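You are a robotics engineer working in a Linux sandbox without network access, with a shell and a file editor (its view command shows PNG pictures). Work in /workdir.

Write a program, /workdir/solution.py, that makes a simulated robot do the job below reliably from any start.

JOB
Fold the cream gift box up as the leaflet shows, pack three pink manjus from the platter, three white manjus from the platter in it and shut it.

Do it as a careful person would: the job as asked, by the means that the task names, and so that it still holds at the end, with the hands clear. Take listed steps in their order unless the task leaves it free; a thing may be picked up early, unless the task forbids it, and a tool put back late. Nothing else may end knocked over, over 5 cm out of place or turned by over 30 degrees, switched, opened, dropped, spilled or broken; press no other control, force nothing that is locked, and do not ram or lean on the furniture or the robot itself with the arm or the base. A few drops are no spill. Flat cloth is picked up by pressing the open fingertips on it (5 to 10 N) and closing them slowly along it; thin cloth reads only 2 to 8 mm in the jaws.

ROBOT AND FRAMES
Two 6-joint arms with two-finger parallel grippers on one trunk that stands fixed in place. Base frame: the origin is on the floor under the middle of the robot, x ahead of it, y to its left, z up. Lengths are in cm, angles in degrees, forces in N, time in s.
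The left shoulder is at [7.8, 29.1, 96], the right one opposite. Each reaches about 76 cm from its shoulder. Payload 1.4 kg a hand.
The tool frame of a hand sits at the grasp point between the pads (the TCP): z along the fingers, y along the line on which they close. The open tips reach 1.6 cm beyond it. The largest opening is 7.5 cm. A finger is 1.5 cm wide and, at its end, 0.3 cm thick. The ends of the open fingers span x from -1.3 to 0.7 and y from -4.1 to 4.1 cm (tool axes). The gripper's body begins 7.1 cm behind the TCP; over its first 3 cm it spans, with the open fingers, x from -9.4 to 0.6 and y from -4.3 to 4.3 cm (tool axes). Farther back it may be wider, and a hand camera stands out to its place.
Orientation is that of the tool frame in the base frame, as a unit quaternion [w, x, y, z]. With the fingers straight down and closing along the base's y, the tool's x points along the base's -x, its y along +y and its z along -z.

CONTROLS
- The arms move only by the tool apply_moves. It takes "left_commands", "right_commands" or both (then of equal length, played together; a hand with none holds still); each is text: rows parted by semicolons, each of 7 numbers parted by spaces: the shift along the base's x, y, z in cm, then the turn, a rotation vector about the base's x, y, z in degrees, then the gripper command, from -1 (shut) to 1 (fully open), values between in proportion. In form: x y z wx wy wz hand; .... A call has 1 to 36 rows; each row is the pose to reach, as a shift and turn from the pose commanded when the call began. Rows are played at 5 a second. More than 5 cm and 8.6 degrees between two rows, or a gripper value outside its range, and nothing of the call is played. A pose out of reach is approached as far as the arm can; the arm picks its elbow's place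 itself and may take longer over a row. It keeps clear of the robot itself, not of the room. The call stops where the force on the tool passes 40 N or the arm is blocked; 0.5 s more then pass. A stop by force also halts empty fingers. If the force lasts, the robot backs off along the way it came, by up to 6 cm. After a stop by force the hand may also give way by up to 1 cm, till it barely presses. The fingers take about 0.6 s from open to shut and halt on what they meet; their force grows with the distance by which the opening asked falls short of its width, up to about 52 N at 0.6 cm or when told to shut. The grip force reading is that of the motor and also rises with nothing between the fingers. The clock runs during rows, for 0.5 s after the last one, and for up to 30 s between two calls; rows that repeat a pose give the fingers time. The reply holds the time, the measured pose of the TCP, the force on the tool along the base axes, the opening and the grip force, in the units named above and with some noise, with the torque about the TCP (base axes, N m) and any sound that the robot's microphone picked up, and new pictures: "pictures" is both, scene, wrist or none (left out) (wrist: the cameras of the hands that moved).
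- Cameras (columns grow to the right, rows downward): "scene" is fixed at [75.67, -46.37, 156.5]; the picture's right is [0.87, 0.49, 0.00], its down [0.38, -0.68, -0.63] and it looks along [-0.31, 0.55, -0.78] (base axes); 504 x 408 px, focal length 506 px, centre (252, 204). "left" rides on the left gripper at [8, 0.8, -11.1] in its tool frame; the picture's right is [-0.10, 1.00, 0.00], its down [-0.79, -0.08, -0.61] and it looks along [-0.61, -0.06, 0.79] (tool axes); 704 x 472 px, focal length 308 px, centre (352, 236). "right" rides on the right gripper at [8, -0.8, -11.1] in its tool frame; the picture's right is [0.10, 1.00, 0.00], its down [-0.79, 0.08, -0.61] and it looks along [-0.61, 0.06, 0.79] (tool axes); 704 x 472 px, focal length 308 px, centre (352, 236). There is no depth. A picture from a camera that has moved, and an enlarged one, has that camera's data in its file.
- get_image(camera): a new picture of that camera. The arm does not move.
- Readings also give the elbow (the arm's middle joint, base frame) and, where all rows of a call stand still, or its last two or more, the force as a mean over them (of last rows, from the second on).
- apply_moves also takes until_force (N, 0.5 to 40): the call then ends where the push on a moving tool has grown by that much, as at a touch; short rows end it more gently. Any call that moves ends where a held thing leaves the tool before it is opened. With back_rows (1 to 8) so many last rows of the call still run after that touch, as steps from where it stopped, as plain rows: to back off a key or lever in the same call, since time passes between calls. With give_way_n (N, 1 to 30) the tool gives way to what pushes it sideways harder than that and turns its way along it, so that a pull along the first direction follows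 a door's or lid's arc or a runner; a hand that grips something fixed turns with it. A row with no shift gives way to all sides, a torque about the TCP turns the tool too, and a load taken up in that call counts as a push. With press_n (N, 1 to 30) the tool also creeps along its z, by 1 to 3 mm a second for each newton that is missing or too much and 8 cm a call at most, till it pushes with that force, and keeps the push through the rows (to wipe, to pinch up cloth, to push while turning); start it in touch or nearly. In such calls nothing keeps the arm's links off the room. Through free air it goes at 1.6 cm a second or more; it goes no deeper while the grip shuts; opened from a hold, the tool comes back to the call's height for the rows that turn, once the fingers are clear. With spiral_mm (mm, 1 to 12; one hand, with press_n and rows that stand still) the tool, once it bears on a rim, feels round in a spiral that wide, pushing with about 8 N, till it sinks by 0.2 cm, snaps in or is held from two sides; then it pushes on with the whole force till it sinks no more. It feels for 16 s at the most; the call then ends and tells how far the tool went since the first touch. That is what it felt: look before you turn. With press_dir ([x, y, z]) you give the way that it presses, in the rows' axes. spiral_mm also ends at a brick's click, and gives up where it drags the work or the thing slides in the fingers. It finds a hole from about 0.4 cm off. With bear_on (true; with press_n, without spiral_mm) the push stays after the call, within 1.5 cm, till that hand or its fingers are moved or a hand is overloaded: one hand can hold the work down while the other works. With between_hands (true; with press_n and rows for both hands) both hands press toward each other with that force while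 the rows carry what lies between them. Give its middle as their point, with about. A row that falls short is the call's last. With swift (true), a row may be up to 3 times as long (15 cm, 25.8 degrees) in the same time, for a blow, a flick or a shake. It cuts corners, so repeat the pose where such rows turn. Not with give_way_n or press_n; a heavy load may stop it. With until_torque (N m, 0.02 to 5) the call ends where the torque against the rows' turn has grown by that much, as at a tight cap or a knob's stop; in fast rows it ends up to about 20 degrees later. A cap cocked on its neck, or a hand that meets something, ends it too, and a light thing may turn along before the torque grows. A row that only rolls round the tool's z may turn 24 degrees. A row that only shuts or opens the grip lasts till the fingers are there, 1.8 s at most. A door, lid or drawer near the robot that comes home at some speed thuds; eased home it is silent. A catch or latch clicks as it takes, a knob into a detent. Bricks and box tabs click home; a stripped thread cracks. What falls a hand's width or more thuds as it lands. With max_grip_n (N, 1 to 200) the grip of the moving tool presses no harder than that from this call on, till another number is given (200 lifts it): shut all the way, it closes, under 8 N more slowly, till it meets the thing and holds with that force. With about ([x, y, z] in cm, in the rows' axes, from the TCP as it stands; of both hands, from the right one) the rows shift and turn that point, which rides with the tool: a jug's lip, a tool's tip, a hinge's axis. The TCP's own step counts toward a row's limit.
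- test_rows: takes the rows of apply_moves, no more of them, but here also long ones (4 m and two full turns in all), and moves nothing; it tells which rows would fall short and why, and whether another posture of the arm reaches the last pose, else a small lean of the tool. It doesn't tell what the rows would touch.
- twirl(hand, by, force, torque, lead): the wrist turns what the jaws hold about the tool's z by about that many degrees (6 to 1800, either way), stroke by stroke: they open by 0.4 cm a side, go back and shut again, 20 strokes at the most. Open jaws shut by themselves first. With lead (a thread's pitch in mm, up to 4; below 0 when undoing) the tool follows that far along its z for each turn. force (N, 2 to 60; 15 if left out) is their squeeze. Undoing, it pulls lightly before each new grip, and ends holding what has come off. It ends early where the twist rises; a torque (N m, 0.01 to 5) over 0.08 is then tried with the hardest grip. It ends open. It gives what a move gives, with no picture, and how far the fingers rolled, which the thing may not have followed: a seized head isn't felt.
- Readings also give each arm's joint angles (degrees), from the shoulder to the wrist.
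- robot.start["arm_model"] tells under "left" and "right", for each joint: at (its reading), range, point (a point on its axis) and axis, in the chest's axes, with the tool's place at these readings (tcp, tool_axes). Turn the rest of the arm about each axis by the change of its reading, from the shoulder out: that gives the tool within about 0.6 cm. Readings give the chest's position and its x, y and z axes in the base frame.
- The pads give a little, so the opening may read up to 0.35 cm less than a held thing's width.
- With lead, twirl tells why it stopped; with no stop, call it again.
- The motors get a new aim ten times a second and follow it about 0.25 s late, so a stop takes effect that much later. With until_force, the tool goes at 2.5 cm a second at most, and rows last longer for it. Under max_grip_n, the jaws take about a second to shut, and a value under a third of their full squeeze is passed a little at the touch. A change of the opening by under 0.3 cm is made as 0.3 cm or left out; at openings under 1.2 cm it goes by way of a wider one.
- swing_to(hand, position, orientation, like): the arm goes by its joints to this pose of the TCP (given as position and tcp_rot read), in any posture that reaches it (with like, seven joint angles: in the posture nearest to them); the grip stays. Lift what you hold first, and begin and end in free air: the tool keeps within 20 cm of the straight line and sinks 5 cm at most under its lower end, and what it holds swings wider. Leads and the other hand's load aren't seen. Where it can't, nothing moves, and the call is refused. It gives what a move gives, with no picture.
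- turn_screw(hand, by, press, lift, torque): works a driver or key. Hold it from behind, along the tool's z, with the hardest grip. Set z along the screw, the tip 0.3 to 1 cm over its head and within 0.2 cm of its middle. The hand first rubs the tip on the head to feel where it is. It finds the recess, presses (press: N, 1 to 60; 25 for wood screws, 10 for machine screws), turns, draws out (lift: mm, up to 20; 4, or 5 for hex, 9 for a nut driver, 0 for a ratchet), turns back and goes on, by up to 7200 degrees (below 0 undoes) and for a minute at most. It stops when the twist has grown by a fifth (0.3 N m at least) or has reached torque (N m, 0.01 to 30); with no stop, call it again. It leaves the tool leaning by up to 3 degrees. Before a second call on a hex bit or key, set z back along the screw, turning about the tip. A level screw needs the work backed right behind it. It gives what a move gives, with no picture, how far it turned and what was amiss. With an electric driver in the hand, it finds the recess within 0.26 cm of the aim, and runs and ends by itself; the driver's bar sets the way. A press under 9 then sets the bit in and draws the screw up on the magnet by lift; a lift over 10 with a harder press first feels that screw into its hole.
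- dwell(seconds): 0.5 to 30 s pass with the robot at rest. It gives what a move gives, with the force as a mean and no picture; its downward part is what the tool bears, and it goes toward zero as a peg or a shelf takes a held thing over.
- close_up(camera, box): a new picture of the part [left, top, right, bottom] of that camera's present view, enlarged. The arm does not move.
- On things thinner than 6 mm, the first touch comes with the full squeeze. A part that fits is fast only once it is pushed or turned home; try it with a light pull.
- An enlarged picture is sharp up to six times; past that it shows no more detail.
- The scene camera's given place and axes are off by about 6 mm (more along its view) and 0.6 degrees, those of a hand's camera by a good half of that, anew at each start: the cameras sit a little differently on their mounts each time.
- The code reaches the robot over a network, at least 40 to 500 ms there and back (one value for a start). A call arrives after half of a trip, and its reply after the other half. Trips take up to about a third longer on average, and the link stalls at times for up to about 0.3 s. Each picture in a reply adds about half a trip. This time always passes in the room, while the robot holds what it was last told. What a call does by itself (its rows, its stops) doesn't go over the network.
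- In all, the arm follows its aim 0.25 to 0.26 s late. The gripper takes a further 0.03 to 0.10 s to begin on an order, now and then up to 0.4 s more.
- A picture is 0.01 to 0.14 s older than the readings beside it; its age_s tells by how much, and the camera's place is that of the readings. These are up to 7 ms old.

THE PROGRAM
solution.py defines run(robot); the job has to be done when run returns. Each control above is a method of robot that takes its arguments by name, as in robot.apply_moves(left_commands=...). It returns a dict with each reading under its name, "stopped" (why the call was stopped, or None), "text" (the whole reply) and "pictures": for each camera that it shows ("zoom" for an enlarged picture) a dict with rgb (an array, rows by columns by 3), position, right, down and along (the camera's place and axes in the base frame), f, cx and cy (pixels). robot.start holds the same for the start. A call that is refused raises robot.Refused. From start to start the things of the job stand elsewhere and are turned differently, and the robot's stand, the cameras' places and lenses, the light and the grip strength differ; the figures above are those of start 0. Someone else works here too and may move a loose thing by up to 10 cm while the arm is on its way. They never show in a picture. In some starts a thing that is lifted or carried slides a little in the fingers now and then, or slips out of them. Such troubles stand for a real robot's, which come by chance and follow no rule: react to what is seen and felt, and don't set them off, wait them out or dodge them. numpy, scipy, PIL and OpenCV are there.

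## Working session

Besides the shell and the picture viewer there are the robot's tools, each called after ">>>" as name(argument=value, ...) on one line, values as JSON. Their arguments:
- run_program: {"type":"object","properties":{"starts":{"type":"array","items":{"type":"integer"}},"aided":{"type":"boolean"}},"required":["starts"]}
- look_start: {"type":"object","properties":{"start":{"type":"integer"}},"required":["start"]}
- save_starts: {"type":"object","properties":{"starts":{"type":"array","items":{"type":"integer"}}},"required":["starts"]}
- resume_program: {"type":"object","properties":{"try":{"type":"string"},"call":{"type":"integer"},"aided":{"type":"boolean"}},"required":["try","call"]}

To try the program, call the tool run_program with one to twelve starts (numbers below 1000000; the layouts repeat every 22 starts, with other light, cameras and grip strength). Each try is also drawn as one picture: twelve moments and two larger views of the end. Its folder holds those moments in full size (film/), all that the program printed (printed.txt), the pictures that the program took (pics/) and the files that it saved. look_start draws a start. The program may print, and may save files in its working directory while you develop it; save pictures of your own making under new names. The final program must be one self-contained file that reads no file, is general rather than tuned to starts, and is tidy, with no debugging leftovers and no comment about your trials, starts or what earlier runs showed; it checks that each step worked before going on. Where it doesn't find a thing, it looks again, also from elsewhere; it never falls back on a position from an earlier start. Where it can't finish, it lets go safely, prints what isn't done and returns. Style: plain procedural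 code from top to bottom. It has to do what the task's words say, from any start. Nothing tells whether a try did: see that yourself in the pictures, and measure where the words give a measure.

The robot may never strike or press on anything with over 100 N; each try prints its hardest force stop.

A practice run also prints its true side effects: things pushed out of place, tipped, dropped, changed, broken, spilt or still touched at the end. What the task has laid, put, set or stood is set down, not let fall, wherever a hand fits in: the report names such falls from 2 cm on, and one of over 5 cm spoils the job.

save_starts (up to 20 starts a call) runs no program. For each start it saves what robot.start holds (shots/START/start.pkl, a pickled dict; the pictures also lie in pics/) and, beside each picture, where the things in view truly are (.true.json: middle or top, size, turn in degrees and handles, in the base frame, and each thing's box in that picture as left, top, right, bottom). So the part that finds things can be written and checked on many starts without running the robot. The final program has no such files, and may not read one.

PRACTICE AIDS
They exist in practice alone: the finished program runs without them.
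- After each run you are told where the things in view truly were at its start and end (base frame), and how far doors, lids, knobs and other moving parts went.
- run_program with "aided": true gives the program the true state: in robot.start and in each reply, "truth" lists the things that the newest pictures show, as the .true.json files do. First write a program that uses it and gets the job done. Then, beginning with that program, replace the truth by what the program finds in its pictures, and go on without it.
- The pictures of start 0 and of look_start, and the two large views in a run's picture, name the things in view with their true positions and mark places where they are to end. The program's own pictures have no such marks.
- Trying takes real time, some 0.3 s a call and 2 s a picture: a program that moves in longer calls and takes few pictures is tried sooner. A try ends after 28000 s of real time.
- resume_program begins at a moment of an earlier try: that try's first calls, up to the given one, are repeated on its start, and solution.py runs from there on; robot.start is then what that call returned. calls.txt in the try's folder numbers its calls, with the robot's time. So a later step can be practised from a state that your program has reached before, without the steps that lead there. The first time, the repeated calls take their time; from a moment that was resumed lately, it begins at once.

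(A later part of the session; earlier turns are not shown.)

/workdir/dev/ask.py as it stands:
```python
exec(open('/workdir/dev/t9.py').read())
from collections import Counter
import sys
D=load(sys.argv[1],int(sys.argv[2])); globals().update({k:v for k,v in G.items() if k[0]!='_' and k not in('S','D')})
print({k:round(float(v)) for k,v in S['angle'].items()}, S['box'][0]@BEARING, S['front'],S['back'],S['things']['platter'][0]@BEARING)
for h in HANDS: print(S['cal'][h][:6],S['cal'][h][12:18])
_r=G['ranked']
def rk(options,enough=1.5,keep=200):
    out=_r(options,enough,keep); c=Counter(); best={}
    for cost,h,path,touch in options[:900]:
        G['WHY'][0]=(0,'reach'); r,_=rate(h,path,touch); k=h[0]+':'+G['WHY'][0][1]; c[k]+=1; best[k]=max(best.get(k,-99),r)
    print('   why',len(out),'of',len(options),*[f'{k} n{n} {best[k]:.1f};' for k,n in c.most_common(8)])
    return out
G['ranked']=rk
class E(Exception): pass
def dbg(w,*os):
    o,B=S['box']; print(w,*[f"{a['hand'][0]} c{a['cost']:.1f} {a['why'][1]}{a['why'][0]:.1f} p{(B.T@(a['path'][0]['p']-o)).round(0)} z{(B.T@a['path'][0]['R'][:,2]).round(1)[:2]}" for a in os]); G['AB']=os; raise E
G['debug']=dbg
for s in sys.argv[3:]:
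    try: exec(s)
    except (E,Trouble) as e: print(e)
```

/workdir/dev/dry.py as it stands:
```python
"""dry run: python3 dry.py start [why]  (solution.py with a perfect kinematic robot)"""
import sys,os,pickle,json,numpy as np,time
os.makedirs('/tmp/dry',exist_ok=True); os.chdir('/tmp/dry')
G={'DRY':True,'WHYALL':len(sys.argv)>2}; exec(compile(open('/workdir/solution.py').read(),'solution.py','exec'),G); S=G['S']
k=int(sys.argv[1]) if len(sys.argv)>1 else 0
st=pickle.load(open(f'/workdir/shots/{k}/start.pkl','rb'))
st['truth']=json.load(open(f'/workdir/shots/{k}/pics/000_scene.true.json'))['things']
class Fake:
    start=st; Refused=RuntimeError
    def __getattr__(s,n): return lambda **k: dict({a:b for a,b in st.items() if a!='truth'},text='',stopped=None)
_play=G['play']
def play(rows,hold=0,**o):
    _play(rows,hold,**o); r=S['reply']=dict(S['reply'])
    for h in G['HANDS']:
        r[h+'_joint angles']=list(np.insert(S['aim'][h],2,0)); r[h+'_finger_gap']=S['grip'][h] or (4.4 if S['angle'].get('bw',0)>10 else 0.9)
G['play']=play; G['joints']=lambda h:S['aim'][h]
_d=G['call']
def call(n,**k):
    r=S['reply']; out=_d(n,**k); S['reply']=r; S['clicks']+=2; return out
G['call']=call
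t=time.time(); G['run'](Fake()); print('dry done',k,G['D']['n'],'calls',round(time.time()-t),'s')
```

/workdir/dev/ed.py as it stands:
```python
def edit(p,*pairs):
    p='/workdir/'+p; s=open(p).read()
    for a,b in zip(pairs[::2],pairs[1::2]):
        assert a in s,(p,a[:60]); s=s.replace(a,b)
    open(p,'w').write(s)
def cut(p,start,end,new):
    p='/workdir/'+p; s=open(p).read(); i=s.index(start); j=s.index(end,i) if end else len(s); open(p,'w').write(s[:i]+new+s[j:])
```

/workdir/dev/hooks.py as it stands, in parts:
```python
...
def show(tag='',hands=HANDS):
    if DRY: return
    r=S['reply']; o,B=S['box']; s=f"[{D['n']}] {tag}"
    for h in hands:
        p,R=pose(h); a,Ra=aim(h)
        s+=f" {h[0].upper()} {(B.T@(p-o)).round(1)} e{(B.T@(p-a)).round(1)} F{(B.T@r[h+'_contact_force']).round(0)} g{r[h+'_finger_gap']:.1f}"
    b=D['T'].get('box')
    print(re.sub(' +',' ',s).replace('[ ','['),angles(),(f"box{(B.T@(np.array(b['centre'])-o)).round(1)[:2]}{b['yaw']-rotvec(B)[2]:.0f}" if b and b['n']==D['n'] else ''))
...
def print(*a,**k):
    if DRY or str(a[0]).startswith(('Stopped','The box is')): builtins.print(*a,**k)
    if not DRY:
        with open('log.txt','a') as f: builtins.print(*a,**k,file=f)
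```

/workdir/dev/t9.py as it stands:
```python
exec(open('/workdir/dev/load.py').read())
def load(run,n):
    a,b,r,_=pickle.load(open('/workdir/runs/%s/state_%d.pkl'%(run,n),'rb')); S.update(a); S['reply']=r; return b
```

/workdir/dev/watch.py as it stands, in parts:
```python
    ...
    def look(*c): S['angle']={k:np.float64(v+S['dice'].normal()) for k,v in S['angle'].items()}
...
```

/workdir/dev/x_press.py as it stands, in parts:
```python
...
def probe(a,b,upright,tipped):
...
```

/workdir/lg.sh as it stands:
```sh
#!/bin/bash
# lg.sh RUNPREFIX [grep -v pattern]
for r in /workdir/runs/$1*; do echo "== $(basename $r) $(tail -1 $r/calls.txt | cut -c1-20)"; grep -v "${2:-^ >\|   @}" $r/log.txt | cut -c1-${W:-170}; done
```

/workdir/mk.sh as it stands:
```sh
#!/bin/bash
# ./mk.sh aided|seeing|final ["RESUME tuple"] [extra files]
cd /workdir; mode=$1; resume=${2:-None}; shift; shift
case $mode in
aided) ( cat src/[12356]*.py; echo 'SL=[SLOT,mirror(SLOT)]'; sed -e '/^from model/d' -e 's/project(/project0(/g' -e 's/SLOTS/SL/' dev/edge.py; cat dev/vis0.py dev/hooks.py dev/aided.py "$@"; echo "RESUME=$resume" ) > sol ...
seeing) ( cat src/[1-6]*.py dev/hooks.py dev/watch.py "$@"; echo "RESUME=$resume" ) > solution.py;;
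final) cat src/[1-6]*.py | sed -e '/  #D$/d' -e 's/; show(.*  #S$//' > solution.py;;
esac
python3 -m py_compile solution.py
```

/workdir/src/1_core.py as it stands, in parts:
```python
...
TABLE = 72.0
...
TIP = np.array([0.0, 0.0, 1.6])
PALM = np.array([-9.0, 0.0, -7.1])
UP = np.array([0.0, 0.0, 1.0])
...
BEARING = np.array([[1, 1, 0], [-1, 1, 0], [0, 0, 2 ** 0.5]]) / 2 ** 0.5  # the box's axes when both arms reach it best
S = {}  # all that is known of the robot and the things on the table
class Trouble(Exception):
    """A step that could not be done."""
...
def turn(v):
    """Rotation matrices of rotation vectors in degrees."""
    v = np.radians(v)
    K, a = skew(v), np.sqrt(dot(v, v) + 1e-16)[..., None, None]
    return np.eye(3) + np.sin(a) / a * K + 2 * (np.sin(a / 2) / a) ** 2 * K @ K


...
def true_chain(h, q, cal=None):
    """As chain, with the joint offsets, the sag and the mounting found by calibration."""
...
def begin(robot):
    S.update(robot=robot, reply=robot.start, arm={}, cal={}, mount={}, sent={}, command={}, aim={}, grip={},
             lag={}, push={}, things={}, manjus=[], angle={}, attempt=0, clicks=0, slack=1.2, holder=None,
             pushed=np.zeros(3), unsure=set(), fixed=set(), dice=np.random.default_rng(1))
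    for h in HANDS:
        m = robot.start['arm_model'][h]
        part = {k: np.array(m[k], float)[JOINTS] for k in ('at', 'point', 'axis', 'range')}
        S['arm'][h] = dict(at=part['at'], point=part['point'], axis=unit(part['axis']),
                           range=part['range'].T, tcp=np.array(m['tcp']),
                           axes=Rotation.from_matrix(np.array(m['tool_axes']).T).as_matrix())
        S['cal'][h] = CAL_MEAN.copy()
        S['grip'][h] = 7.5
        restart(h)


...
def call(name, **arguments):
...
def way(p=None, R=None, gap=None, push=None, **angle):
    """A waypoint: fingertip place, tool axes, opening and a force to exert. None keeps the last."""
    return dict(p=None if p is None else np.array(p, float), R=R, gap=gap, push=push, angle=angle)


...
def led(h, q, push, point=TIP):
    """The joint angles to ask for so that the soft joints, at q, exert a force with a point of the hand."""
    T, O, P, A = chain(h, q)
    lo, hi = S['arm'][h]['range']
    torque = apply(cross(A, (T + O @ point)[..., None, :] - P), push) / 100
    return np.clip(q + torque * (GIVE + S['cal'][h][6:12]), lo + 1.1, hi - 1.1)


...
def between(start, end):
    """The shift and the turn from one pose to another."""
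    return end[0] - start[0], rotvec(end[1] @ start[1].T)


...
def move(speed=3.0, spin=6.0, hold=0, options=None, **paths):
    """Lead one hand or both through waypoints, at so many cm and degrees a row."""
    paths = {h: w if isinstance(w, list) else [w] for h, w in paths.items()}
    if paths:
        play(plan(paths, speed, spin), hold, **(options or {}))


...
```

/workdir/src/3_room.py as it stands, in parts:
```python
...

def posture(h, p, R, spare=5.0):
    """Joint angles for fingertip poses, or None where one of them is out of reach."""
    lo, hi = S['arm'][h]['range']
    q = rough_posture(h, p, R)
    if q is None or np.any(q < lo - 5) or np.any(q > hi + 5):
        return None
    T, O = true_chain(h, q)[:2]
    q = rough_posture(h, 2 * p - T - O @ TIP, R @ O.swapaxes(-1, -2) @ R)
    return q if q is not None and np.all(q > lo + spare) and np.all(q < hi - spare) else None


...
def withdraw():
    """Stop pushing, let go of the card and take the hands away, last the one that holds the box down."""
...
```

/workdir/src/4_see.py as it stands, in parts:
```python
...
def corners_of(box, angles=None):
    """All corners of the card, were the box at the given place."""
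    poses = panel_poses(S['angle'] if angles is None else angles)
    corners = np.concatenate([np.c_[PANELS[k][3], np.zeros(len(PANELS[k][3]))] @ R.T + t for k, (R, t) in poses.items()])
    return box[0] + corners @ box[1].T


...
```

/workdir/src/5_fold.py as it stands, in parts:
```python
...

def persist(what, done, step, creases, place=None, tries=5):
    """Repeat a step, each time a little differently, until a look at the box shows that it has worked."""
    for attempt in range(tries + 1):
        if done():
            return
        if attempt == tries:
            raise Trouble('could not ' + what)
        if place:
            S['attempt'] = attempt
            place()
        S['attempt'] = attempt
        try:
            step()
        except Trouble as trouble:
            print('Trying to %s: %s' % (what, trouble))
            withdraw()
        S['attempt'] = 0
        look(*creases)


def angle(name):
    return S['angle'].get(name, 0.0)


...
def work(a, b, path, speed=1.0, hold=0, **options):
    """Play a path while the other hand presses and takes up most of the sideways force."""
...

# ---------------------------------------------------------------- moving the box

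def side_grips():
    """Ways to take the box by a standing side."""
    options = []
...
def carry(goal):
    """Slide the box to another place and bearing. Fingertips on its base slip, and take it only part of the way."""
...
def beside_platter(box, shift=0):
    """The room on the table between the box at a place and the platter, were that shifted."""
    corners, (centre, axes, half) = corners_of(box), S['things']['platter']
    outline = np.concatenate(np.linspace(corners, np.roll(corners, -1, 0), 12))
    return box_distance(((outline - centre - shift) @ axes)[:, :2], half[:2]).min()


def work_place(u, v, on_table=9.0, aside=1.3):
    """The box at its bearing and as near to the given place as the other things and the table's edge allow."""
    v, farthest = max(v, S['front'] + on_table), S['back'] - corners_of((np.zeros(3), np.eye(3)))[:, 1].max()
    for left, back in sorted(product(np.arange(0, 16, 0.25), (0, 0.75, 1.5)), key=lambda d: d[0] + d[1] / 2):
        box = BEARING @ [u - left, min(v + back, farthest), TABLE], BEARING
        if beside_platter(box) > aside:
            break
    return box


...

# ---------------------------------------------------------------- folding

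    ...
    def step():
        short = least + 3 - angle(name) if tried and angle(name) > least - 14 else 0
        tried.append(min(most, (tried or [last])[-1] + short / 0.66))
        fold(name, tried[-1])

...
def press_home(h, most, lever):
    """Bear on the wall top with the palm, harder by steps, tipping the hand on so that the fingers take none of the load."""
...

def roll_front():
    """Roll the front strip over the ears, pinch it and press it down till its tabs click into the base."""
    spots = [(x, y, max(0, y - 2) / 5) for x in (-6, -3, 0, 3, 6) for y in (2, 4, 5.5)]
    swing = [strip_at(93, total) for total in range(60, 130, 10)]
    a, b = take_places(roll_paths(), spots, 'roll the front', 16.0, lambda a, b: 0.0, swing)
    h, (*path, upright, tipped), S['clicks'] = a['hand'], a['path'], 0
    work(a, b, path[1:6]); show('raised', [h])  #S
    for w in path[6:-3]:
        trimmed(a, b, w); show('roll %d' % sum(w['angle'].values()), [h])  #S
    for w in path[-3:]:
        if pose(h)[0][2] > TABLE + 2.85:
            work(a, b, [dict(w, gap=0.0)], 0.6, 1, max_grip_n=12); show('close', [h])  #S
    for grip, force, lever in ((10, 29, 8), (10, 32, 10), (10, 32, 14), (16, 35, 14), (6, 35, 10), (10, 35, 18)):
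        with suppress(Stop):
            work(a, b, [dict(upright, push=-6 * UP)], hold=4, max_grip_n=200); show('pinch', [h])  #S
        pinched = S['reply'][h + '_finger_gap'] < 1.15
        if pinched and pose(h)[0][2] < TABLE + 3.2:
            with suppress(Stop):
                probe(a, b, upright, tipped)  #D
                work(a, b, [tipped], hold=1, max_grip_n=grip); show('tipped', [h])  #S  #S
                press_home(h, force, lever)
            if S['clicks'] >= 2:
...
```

```bash
cd /workdir; diff bak/src_091/5_fold.py src/5_fold.py; cat dev/lg.sh; dev/lg.sh 096_22 'pinch|tipped|down|seat|relaxed|click|reshut|hard|stop' 70 200
```

```text
269,270c269
<         work(a, b, path[1:4], 0.6)
<         work(a, b, path[4:11], 1.5, 12); show('up', [a['hand']])  #S
---
>         work(a, b, path[1:11], 0.7, 12); show('up', [a['hand']])  #S
335,336c334
<     work(a, b, a['path'][1:4], 0.6)
<     work(a, b, a['path'][4:-2], 1.5); show('up', [a['hand']])  #S
---
>     work(a, b, a['path'][1:-2], 0.7); show('up', [a['hand']])  #S
402,407c400,408
< def press_home(h, force, lever):
<     """Bear on the wall top with the palm, tipping the hand on so that the fingers take none of the load."""
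<     T, O = true_chain(h, led(h, S['aim'][h], -force * UP, PALM))[:2]
<     spin = turn(lever * O[:, 1])
<     move(speed=1.4, **{h: way(T + O @ PALM + spin @ O @ (TIP - PALM), spin @ O)}); show('down', [h])  #S
<     call('dwell', seconds=2); show('dwell', [h])  #S
---
> def press_home(h, most, lever):
>     """Bear on the wall top with the palm, harder by steps, tipping the hand on so that the fingers take none of the load."""
>     q = S['aim'][h]
>     for force in np.linspace(10, most, 4):
>         T, O = true_chain(h, led(h, q, -force * UP, PALM))[:2]
>         spin = turn(lever * O[:, 1])
>         move(speed=1.4, hold=4, **{h: way(T + O @ PALM + spin @ O @ (TIP - PALM), spin @ O)}); show('down', [h])  #S
>         if S['clicks'] >= 2:
>             return
428c429,430
<                 work(a, b, [tipped], hold=1, max_grip_n=grip); show('tipped', [h])  #S
---
>                 probe(a, b, upright, tipped)  #D
>                 work(a, b, [tipped], hold=1, max_grip_n=grip); show('tipped', [h])  #S  #S
493c495
<     persist('lock the front wall', lambda: angle('fw') > 72 and S['clicks'] >= 2, roll_front, ('fw', 'wt', 'iw'), straighten)
---
>     persist('lock the front wall', lambda: angle('fw') > (72 if S['clicks'] >= 2 else 84), roll_front, ('fw', 'wt', 'iw'), straighten)
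#!/bin/bash
# lg.sh run_start 'from-regex' lines [width]
grep -v '   @\|   off \|   reset ' /workdir/runs/${1%_*}_start${1#*_}/log.txt | awk -v p="$2" '$0~p{f=1} f' | sed -e 's/; the commanded pose.*//' -e 's/the move ended early: //' -e 's/\. /  /g' -e 's/\.\]/]/g' -e 's/  */ /g' | head -${3:-40} | cut -c1-${4:-150}
[279] pinch R [-3.8 -7.2 2.1] e[0 0 -0.2] F[0 1 2] g0.8 wt=56 ls=88 iw=123 box[1 0.7]0
 hard 0.84 36.9 z2.1 56.5 122.6
 limit 10 0.84 36.7 z2.2 57.8 121.6
 later 0.84 36.3 z2.2 57.9 121.4
 hard 0.84 36.9 z2.1 58.2 121.2
 limit 10 0.84 36.4 z2.2 58.4 121.0
 later 0.84 36.5 z2.2 58.5 120.9
 hard 0.84 37.0 z2.1 58.7 120.7
 limit 10 0.84 36.7 z2.2 58.8 120.6
 later 0.84 36.9 z2.2 58.8 120.6
 hard 0.84 36.9 z2.1 59.1 120.4
 limit 6 0.84 37.2 z2.2 59.0 120.4
 later 0.84 36.8 z2.2 59.0 120.4
 hard 0.84 37.0 z2.1 59.0 120.4
 limit 16 0.84 36.7 z2.2 59.2 120.2
 later 0.84 36.9 z2.2 59.2 120.2
 hard 0.84 37.2 z2.1 59.3 120.1
 limit 10 0.84 36.3 z2.2 59.4 120.1
 later 0.84 36.8 z2.1 59.4 120.1
 hard 0.84 36.3 z2.1 59.4 120.1
 open 1.2 1.03 5.1 z2.2 55.7 120.6
 reshut 10 0.86 20.1 z2.2 58.5 120.8
 hard 0.86 20.3 z2.1 58.9 120.4
 open 1.2 1.22 2.8 z2.2 55.2 118.3
 reshut 14 0.89 11.1 z2.3 58.1 120.6
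 hard 0.82 51.9 z2.1 58.8 120.7
 open 1.2 1.14 4.4 z2.3 53.3 120.8
 reshut 7 1.14 5.2 z2.3 53.3 120.8
 hard 0.82 38.5 z2.1 57.8 121.6
 open 1.2 1.06 4.9 z2.3 54.5 120.7
 reshut 10 0.87 16.3 z2.3 58.3 120.9
 hard 0.86 16.8 z2.2 59.2 120.3
[310] tipped R [-3.9 -7.3 2.5] e[-0.1 -0 0.2] F[-3 -4 3] g0.9 wt=60 iw=120 box[1 0.5]0
[311] down R [-3.7 -7.7 2.8] e[0.6 1.6 2.4] F[-5 -5 12] g0.9 wt=61 iw=118 box[1.2 0.3]1
 # 312 stopped in row 6 (right hand): the arm was blocked
[313] relaxed R [-3.7 -7.5 3 ] e[0.1 -0.3 0.7] F[1 -0 2] g0.9 wt=71 ls=88 iw=109 box[1.2 0.3]2
[314] seat R [-3.3 -7.5 2.2] e[0.5 -0.3 -0.1] F[2 -1 3] g0.9 wt=66 iw=114 box[1.2 0.3]2
[315] pinch R [-3.3 -7.5 2.2] e[0.5 -0.3 -0.1] F[2 -1 4] g0.9 box[1.2 0.3]2
[316] tipped R [-3.7 -7.5 2.3] e[0.1 -0.3 -0 ] F[-3 -5 5] g0.9 box[1.2 0.3]2
[317] down R [-3.8 -7.8 3.3] e[0.6 1.4 2.4] F[-3 -1 13] g0.9 wt=71 iw=109 box[1.4 0.2]2
 # 318 heard: click, click
 # 318 stopped in row 7 (right hand): the arm was blocked
 = [329] look u22.2 v38.7 -43 q0.87 e[-0.1 -0 ] -0 rfe86 lfe86/90 fw91 wt61 iw115
Stopped: experiment over Not done: fold the back wall, the wings and the flap; bring the manjus within reach; pack the pink manjus; pack the white manjus; leave the platter at its place; shut the box.
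```

```bash
cd /workdir; cat > /tmp/e.py <<'EOF'
from ed import *
cut('src/5_fold.py','def persist(','def angle(name)','''def persist(what, done, step, creases, place=None, tries=7):
    """Repeat a step, each time a little differently, until a look at the box shows that it has worked."""
    cramped = 0
    for attempt in range(tries + 1):
        if done():
            return
        if attempt == tries:
            raise Trouble('could not ' + what)
        if place:
            S['attempt'], S['cramped'] = attempt, cramped
            place()
        S['attempt'] = attempt
        try:
            step()
        except Trouble as trouble:
            print('Trying to %s: %s' % (what, trouble))
            cramped += isinstance(trouble, NoRoom)
            withdraw()
        S['attempt'] = 0
        look(*creases)


''')
cut('src/5_fold.py','def work_place(','# ---------------------------------------------------------------- folding','''def work_place(u, v, on_table=9.0, aside=1.3, dodge=(0, 0, 0)):
    """The box at its bearing and as near to the given place as the other things and the table's edge allow."""
    spin = turn(dodge[2] * UP)
    v, farthest = max(v + dodge[1], S['front'] + on_table), S['back'] - corners_of((np.zeros(3), spin))[:, 1].max()
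    for left, back in sorted(product(np.arange(0, 16, 0.25), (0, 0.75, 1.5)), key=lambda d: d[0] + d[1] / 2):
        box = BEARING @ [u + dodge[0] - left, min(v + back, farthest), TABLE], spin @ BEARING
        if beside_platter(box) > aside:
            break
    return box


def bring(*place):
    """Get the box to a work place: more exactly where the work has failed twice, and a little off it where room was lacking."""
    def there():
        goal = work_place(*place, dodge=dodge)
        shift, spin = between(S['box'], goal)
        return max(np.linalg.norm(shift) / 1.5, abs(spin[2]) / 4) < next(limits, 1.0)

    dodge = DODGES[max(0, S['cramped'] - 1)]
    limits = iter([0.4] * (S['attempt'] == 2 or S['cramped'] == S['attempt'] == 1))
    persist('move the box', there, lambda: carry(work_place(*place, dodge=dodge)), ())


''')
edit('src/5_fold.py','''# ---------------------------------------------------------------- moving the box
''','''# ---------------------------------------------------------------- moving the box
DODGES = [(0, 0, 0), (0, -2, 7), (0, 1.5, -7), (-2.5, -3, 0), (2.5, 1, 5), (-3, 0, -5)]  # shifts and turns off a work place

''')
cut('src/5_fold.py','def press_home(','def roll_front(','''def press_home(h, force, lever):
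    """Bear on the wall top with the palm, tipping the hand on so that the fingers take none of the load."""
    T, O = true_chain(h, led(h, S['aim'][h], -force * UP, PALM))[:2]
    spin = turn(lever * O[:, 1])
    move(speed=1.4, **{h: way(T + O @ PALM + spin @ O @ (TIP - PALM), spin @ O)}); show('down', [h])  #S
    call('dwell', seconds=2); show('dwell', [h])  #S


''')
edit('src/5_fold.py','''    for grip, force, lever in ((10, 29, 8), (10, 32, 10), (10, 32, 14), (16, 35, 14), (6, 35, 10), (10, 35, 18)):
''','''    for grip, force, lever in ((0, 29, 8), (12, 29, 8), (12, 32, 10), (10, 32, 14), (0, 35, 14), (14, 35, 10), (10, 35, 18), (12, 29, 8)):
''','''                probe(a, b, upright, tipped)  #D
                work(a, b, [tipped], hold=1, max_grip_n=grip); show('tipped', [h])  #S  #S
''','''                if grip:
                    work(a, b, [dict(upright, gap=1.2)], hold=2, max_grip_n=grip)
                    work(a, b, [upright], hold=5); show('eased', [h])  #S
                work(a, b, [tipped], hold=1); show('tipped', [h])  #S
''')
edit('src/1_core.py','attempt=0, clicks=0,','attempt=0, cramped=0, clicks=0,')
edit('src/3_room.py','def posture(h, p, R, spare=5.0):','def posture(h, p, R, spare=(5, 5, 5, 5, 5, 3)):')
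EOF
cd dev; PYTHONPATH=. python3 /tmp/e.py; cd ..; cat dev/hooks.py dev/watch.py; cat dev/alldry.sh
```

```text
# ======== dev helpers
import pickle, os, glob, time
from collections import Counter
np.set_printoptions(precision=2, suppress=True, linewidth=200)
D={'n':0,'T':{},'M':[],'shown':{}}
DRY=globals().get('DRY',False)
_call=call
def note(r):
    t=r.get('truth')
    if t:
        for x in t:
            if 'manju' in x['name']: continue
            k=x['name'].replace('cream gift box','').strip() or 'box'
            if 'now' in x: k=''.join(w[0] for w in k.split())
            D['T'][k]=dict(x,n=D['n'])
        D['M']=[x for x in t if 'manju' in x['name']]
def call(name,**k):
    r=_call(name,**k); D['n']+=1; note(r)
    if name not in ('close_up','get_image'):
        for l in r['text'].split('\n'):
            if l and not l.startswith(('clock','left_','right_','chest','left joints allow','right joints allow','stops so far')): print('   #',D['n'],l[:200])
    return r
def dump(tag,extra=None):
    if not DRY: pickle.dump(({a:b for a,b in S.items() if a not in('robot','reply')},D,{a:b for a,b in S['reply'].items() if a not in('pictures','truth')},extra),open('%s_%d.pkl'%(tag,D['n']),'wb'))
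def resumed(robot,steps):
    if not RESUME or (robot.start['clock']<1 and not DRY): note(robot.start); return steps[:globals().get('LAST',9)]
    for run,n,first in RESUME if isinstance(RESUME,list) else [RESUME]:
        a,b,r,_=pickle.load(open(glob.glob('/workdir/runs/%s/'%run)[0]+'state_%d.pkl'%n,'rb'))
        if np.abs(np.subtract(r['right_joint angles'],robot.start['right_joint angles'])).max()<0.5 and abs(r['clock']-robot.start['clock'])<8: break
    S.update(a); D.update(b); D['shown']={}
    if DRY: S['reply']=r
    return first if isinstance(first,list) else steps[first:]
def tbox():
    b=D['T']['box']; return np.array([b['centre'][0],b['centre'][1],72.0]),turn([0,0,b['yaw']])
def angles():
    return ' '.join(f"{k}={v['now']:.0f}" for k,v in D['T'].items() if 'now' in v and v['n']==D['n'] and abs(v['now']-D['shown'].get(k,0))>0.9 and not D['shown'].update({k:v['now']}))
def show(tag='',hands=HANDS):
    if DRY: return
    r=S['reply']; o,B=S['box']; s=f"[{D['n']}] {tag}"
    for h in hands:
        p,R=pose(h); a,Ra=aim(h)
        s+=f" {h[0].upper()} {(B.T@(p-o)).round(1)} e{(B.T@(p-a)).round(1)} F{(B.T@r[h+'_contact_force']).round(0)} g{r[h+'_finger_gap']:.1f}"
    b=D['T'].get('box')
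    print(re.sub(' +',' ',s).replace('[ ','['),angles(),(f"box{(B.T@(np.array(b['centre'])-o)).round(1)[:2]}{b['yaw']-rotvec(B)[2]:.0f}" if b and b['n']==D['n'] else ''))
def debug(what,*os):
    o,B=S['box']
    print(re.sub(' +',' ',' > '+what+' '+' '.join(f"{a['hand'][0]} c{a['cost']:.1f} {a['why'][1]}{a['why'][0]:.1f} p{(B.T@(a['path'][0]['p']-o)).round(0)} z{(B.T@a['path'][0]['R'][:,2]).round(1)[:2]}" for a in os)).replace('[ ','['),'ap%.1f'%apart(os[0]['balls'],os[1]['balls'][:,-3:]).min() if len(os)>1 and what!='pack' else '')
_ranked=ranked
def ranked(options, enough=1.5, keep=200):
    out=_ranked(options, enough, keep)
    if not out and DRY and globals().get('WHYALL'):
        c=Counter(); best={}
        for cost,h,path,touch in options[:600]:
            WHY[0]=(0,'reach'); r,_=rate(h,path,touch); k=h[0]+':'+WHY[0][1]; c[k]+=1; best[k]=max(best.get(k,-99),r)
        print('   why',len(out),'of',len(options),*[f'{k} n{n} {best[k]:.1f};' for k,n in c.most_common(6)])
    return out
import builtins
def print(*a,**k):
    if DRY or str(a[0]).startswith(('Stopped','The box is')): builtins.print(*a,**k)
    if not DRY:
        with open('log.txt','a') as f: builtins.print(*a,**k,file=f)

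# ======== logs against the truth, and checkpoints
T0=time.time()
def small(view): return {k:v for k,v in view.items() if k not in('tone','picture')}
def seen(kind,view,creases,res,guess):
    box,a,q=res; n=D['n']; b=D['T'].get('box'); o=box[0]@BEARING; s=''
    if b and b['n']==n:
        e=np.array(b['centre'])-box[0]; D.setdefault('e0',e); s=f"e{(e-D['e0'])[:2].round(1)} {b['yaw']-rotvec(box[1])[2]:.0f}"
    tr={k:v['now'] for k,v in D['T'].items() if 'now' in v and v['n']==n}
    if kind=='look' or q<0.65:
        print(re.sub(' +',' ',f" = [{n}] {kind} u{o[0]:.1f} v{o[1]:.1f} {rotvec(box[1])[2]:.0f} q{q:.2f} {s}"),*[f"{k}{a.get(k,0):.0f}"+(f"/{tr[k]:.0f}" if k in tr and abs(tr[k]-a.get(k,0))>2.5 else '') for k in PANELS if k in creases or abs(a.get(k,0)-S['angle'].get(k,0))>2.5 or abs(tr.get(k,a.get(k,0))-a.get(k,0))>4])
    pickle.dump(dict(kind=kind,view=small(view),creases=creases,prior=dict(S['angle']),guess=guess,res=res,truth=tr,tbox=b if b and b['n']==n else None),open('v_%d.pkl'%n,'wb'))
def seen_food(view,found,h=None):
    e0=D.get('e0',np.zeros(3))*[1,1,0]; M=D['M']
    err=[min([np.linalg.norm(x['centre']-e0-m['at']) for x in M if m['colour'] in x['name']]+[9]) for m in found]
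    if h or len(found)<sum(not m['packed'] for m in S['manjus']) or max(err+[0])>0.8 or not S['manjus']: print('   food',D['n'],h or '',np.round(err,1),np.round([m['score'] for m in found]))
    if h or S['angle'].get('bw',0)>10 or not S['manjus']: pickle.dump(dict(view=small(view),M=M,e0=e0,h=h,S={k:S[k] for k in('box','things','manjus','angle')}),open('f_%d.pkl'%D['n'],'wb'))
def checkpoint(): dump('state'); print('   @',D['n'],'cpu %d wall %d'%(time.process_time(),time.time()-T0))
if DRY:
    def look(*c): S['angle']={k:np.float64(v+S['dice'].normal()) for k,v in S['angle'].items()}
    def confirm_box(): pass
    def sight_lid(e): return 62
    _sp=push_platter
    def push_platter(*a):
        c=S['things']['platter'][0]; _sp(*a); d=S['things']['platter'][0]-c
        for m in S['manjus']:
            if not m['packed']: m['at']=m['at']+d
    def glance(box,c): return box,S['angle'],1
    def sight_manju(h,m): return m['at']
    def survey():
        S['box']=tbox(); S['manjus']=[dict(colour=x['name'].split()[0],at=np.array(x['centre']),seen=True,packed=False) for x in D['M']]
        c=np.mean([m['at'] for m in S['manjus']],0); S['things']['platter']=(np.array([c[0],c[1],72.4]),BEARING,PLATTER)
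        pic=S['robot'].start['pictures']['scene']; globals()['scene_view']=lambda: view_of(pic,*given(pic)); find_bounds()
        print('front',S['front'],'true',(c@BEARING)[1]-24,'back',S['back'])
        park(*HANDS)
        for h in HANDS:
            n=0
            for st in STANCES:
                for w in over_blank(h,*st) if n<5 else (): travel(h,w['p'],w['R'],7.5); n+=1
            print('views',h,n); park(h)
#!/bin/bash
# alldry.sh starts... : dry runs, two at a time; prints troubles and the last line
cd /workdir/dev; printf '%s\n' "$@" | xargs -P2 -I{} sh -c 'OMP_NUM_THREADS=1 python3 dry.py {} > /tmp/d{}.txt 2>&1'
for k in "$@"; do echo "$k: $(grep -c 'move the box' /tmp/d$k.txt) moves, $(grep -c 'move the platter' /tmp/d$k.txt) platter, $(grep -c 'ear' /tmp/d$k.txt) ears; $(tail -2 /tmp/d$k.txt | head -1 | cut -c1-100)"; grep -h 'Trying\|lack\|While' /tmp/d$k.txt | sort | uniq -c | cut -c1-120; grep -h 'ap-' /tmp/d$k.txt | cut -c1-140; done
```

```bash
cd /workdir
./mk.sh seeing; (python3 dev/ask.py 091_start39 109 "fold_ear('rbe',154)" 2>&1 | tail -8)
```

```text
{'ls': 82, 'rs': 84, 'lbe': 90} [16.47 36.28 72.  ] 14.64008017043935 69.80614761256408 [47.7  37.06 72.4 ]
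[ 0.23  0.23  0.8  -1.41  1.7   3.08] [-0.17 -0.76  0.    0.02 -0.27  0.59]
[ 0.4  -0.23 -0.02  1.44  1.34  1.54] [-0.17 -0.66  0.41  0.47 -0.16  0.05]
   why 3 of 264 r:reach n132 -99.0; l:reach n129 -99.0; l:bw n3 2.6;
   why 502 of 1950 r:reach n387 -99.0; r:robot n125 6.0; r:rs n90 4.4; r:ls n75 5.7; r:rbe n63 6.2; r:rfe n63 5.3; r:lbe n41 4.3; r:lfe n24 4.2;
fold the right back ear l c3.7 bw2.6 p[11. 12.  7.] z[-0.1  0.1] r c0.7 lfe2.6 p[-0. -5.  0.] z[-0.1  0.4]
```

```bash
cd /workdir; time dev/alldry.sh 17 3
```

```text
17: 4 moves, 0 platter, 5 ears; The box is folded, packed and shut.
3: 5 moves, 1 platter, 5 ears; The box is folded, packed and shut.
real	1m2.012s
user	2m1.813s
sys	0m0.461s
```

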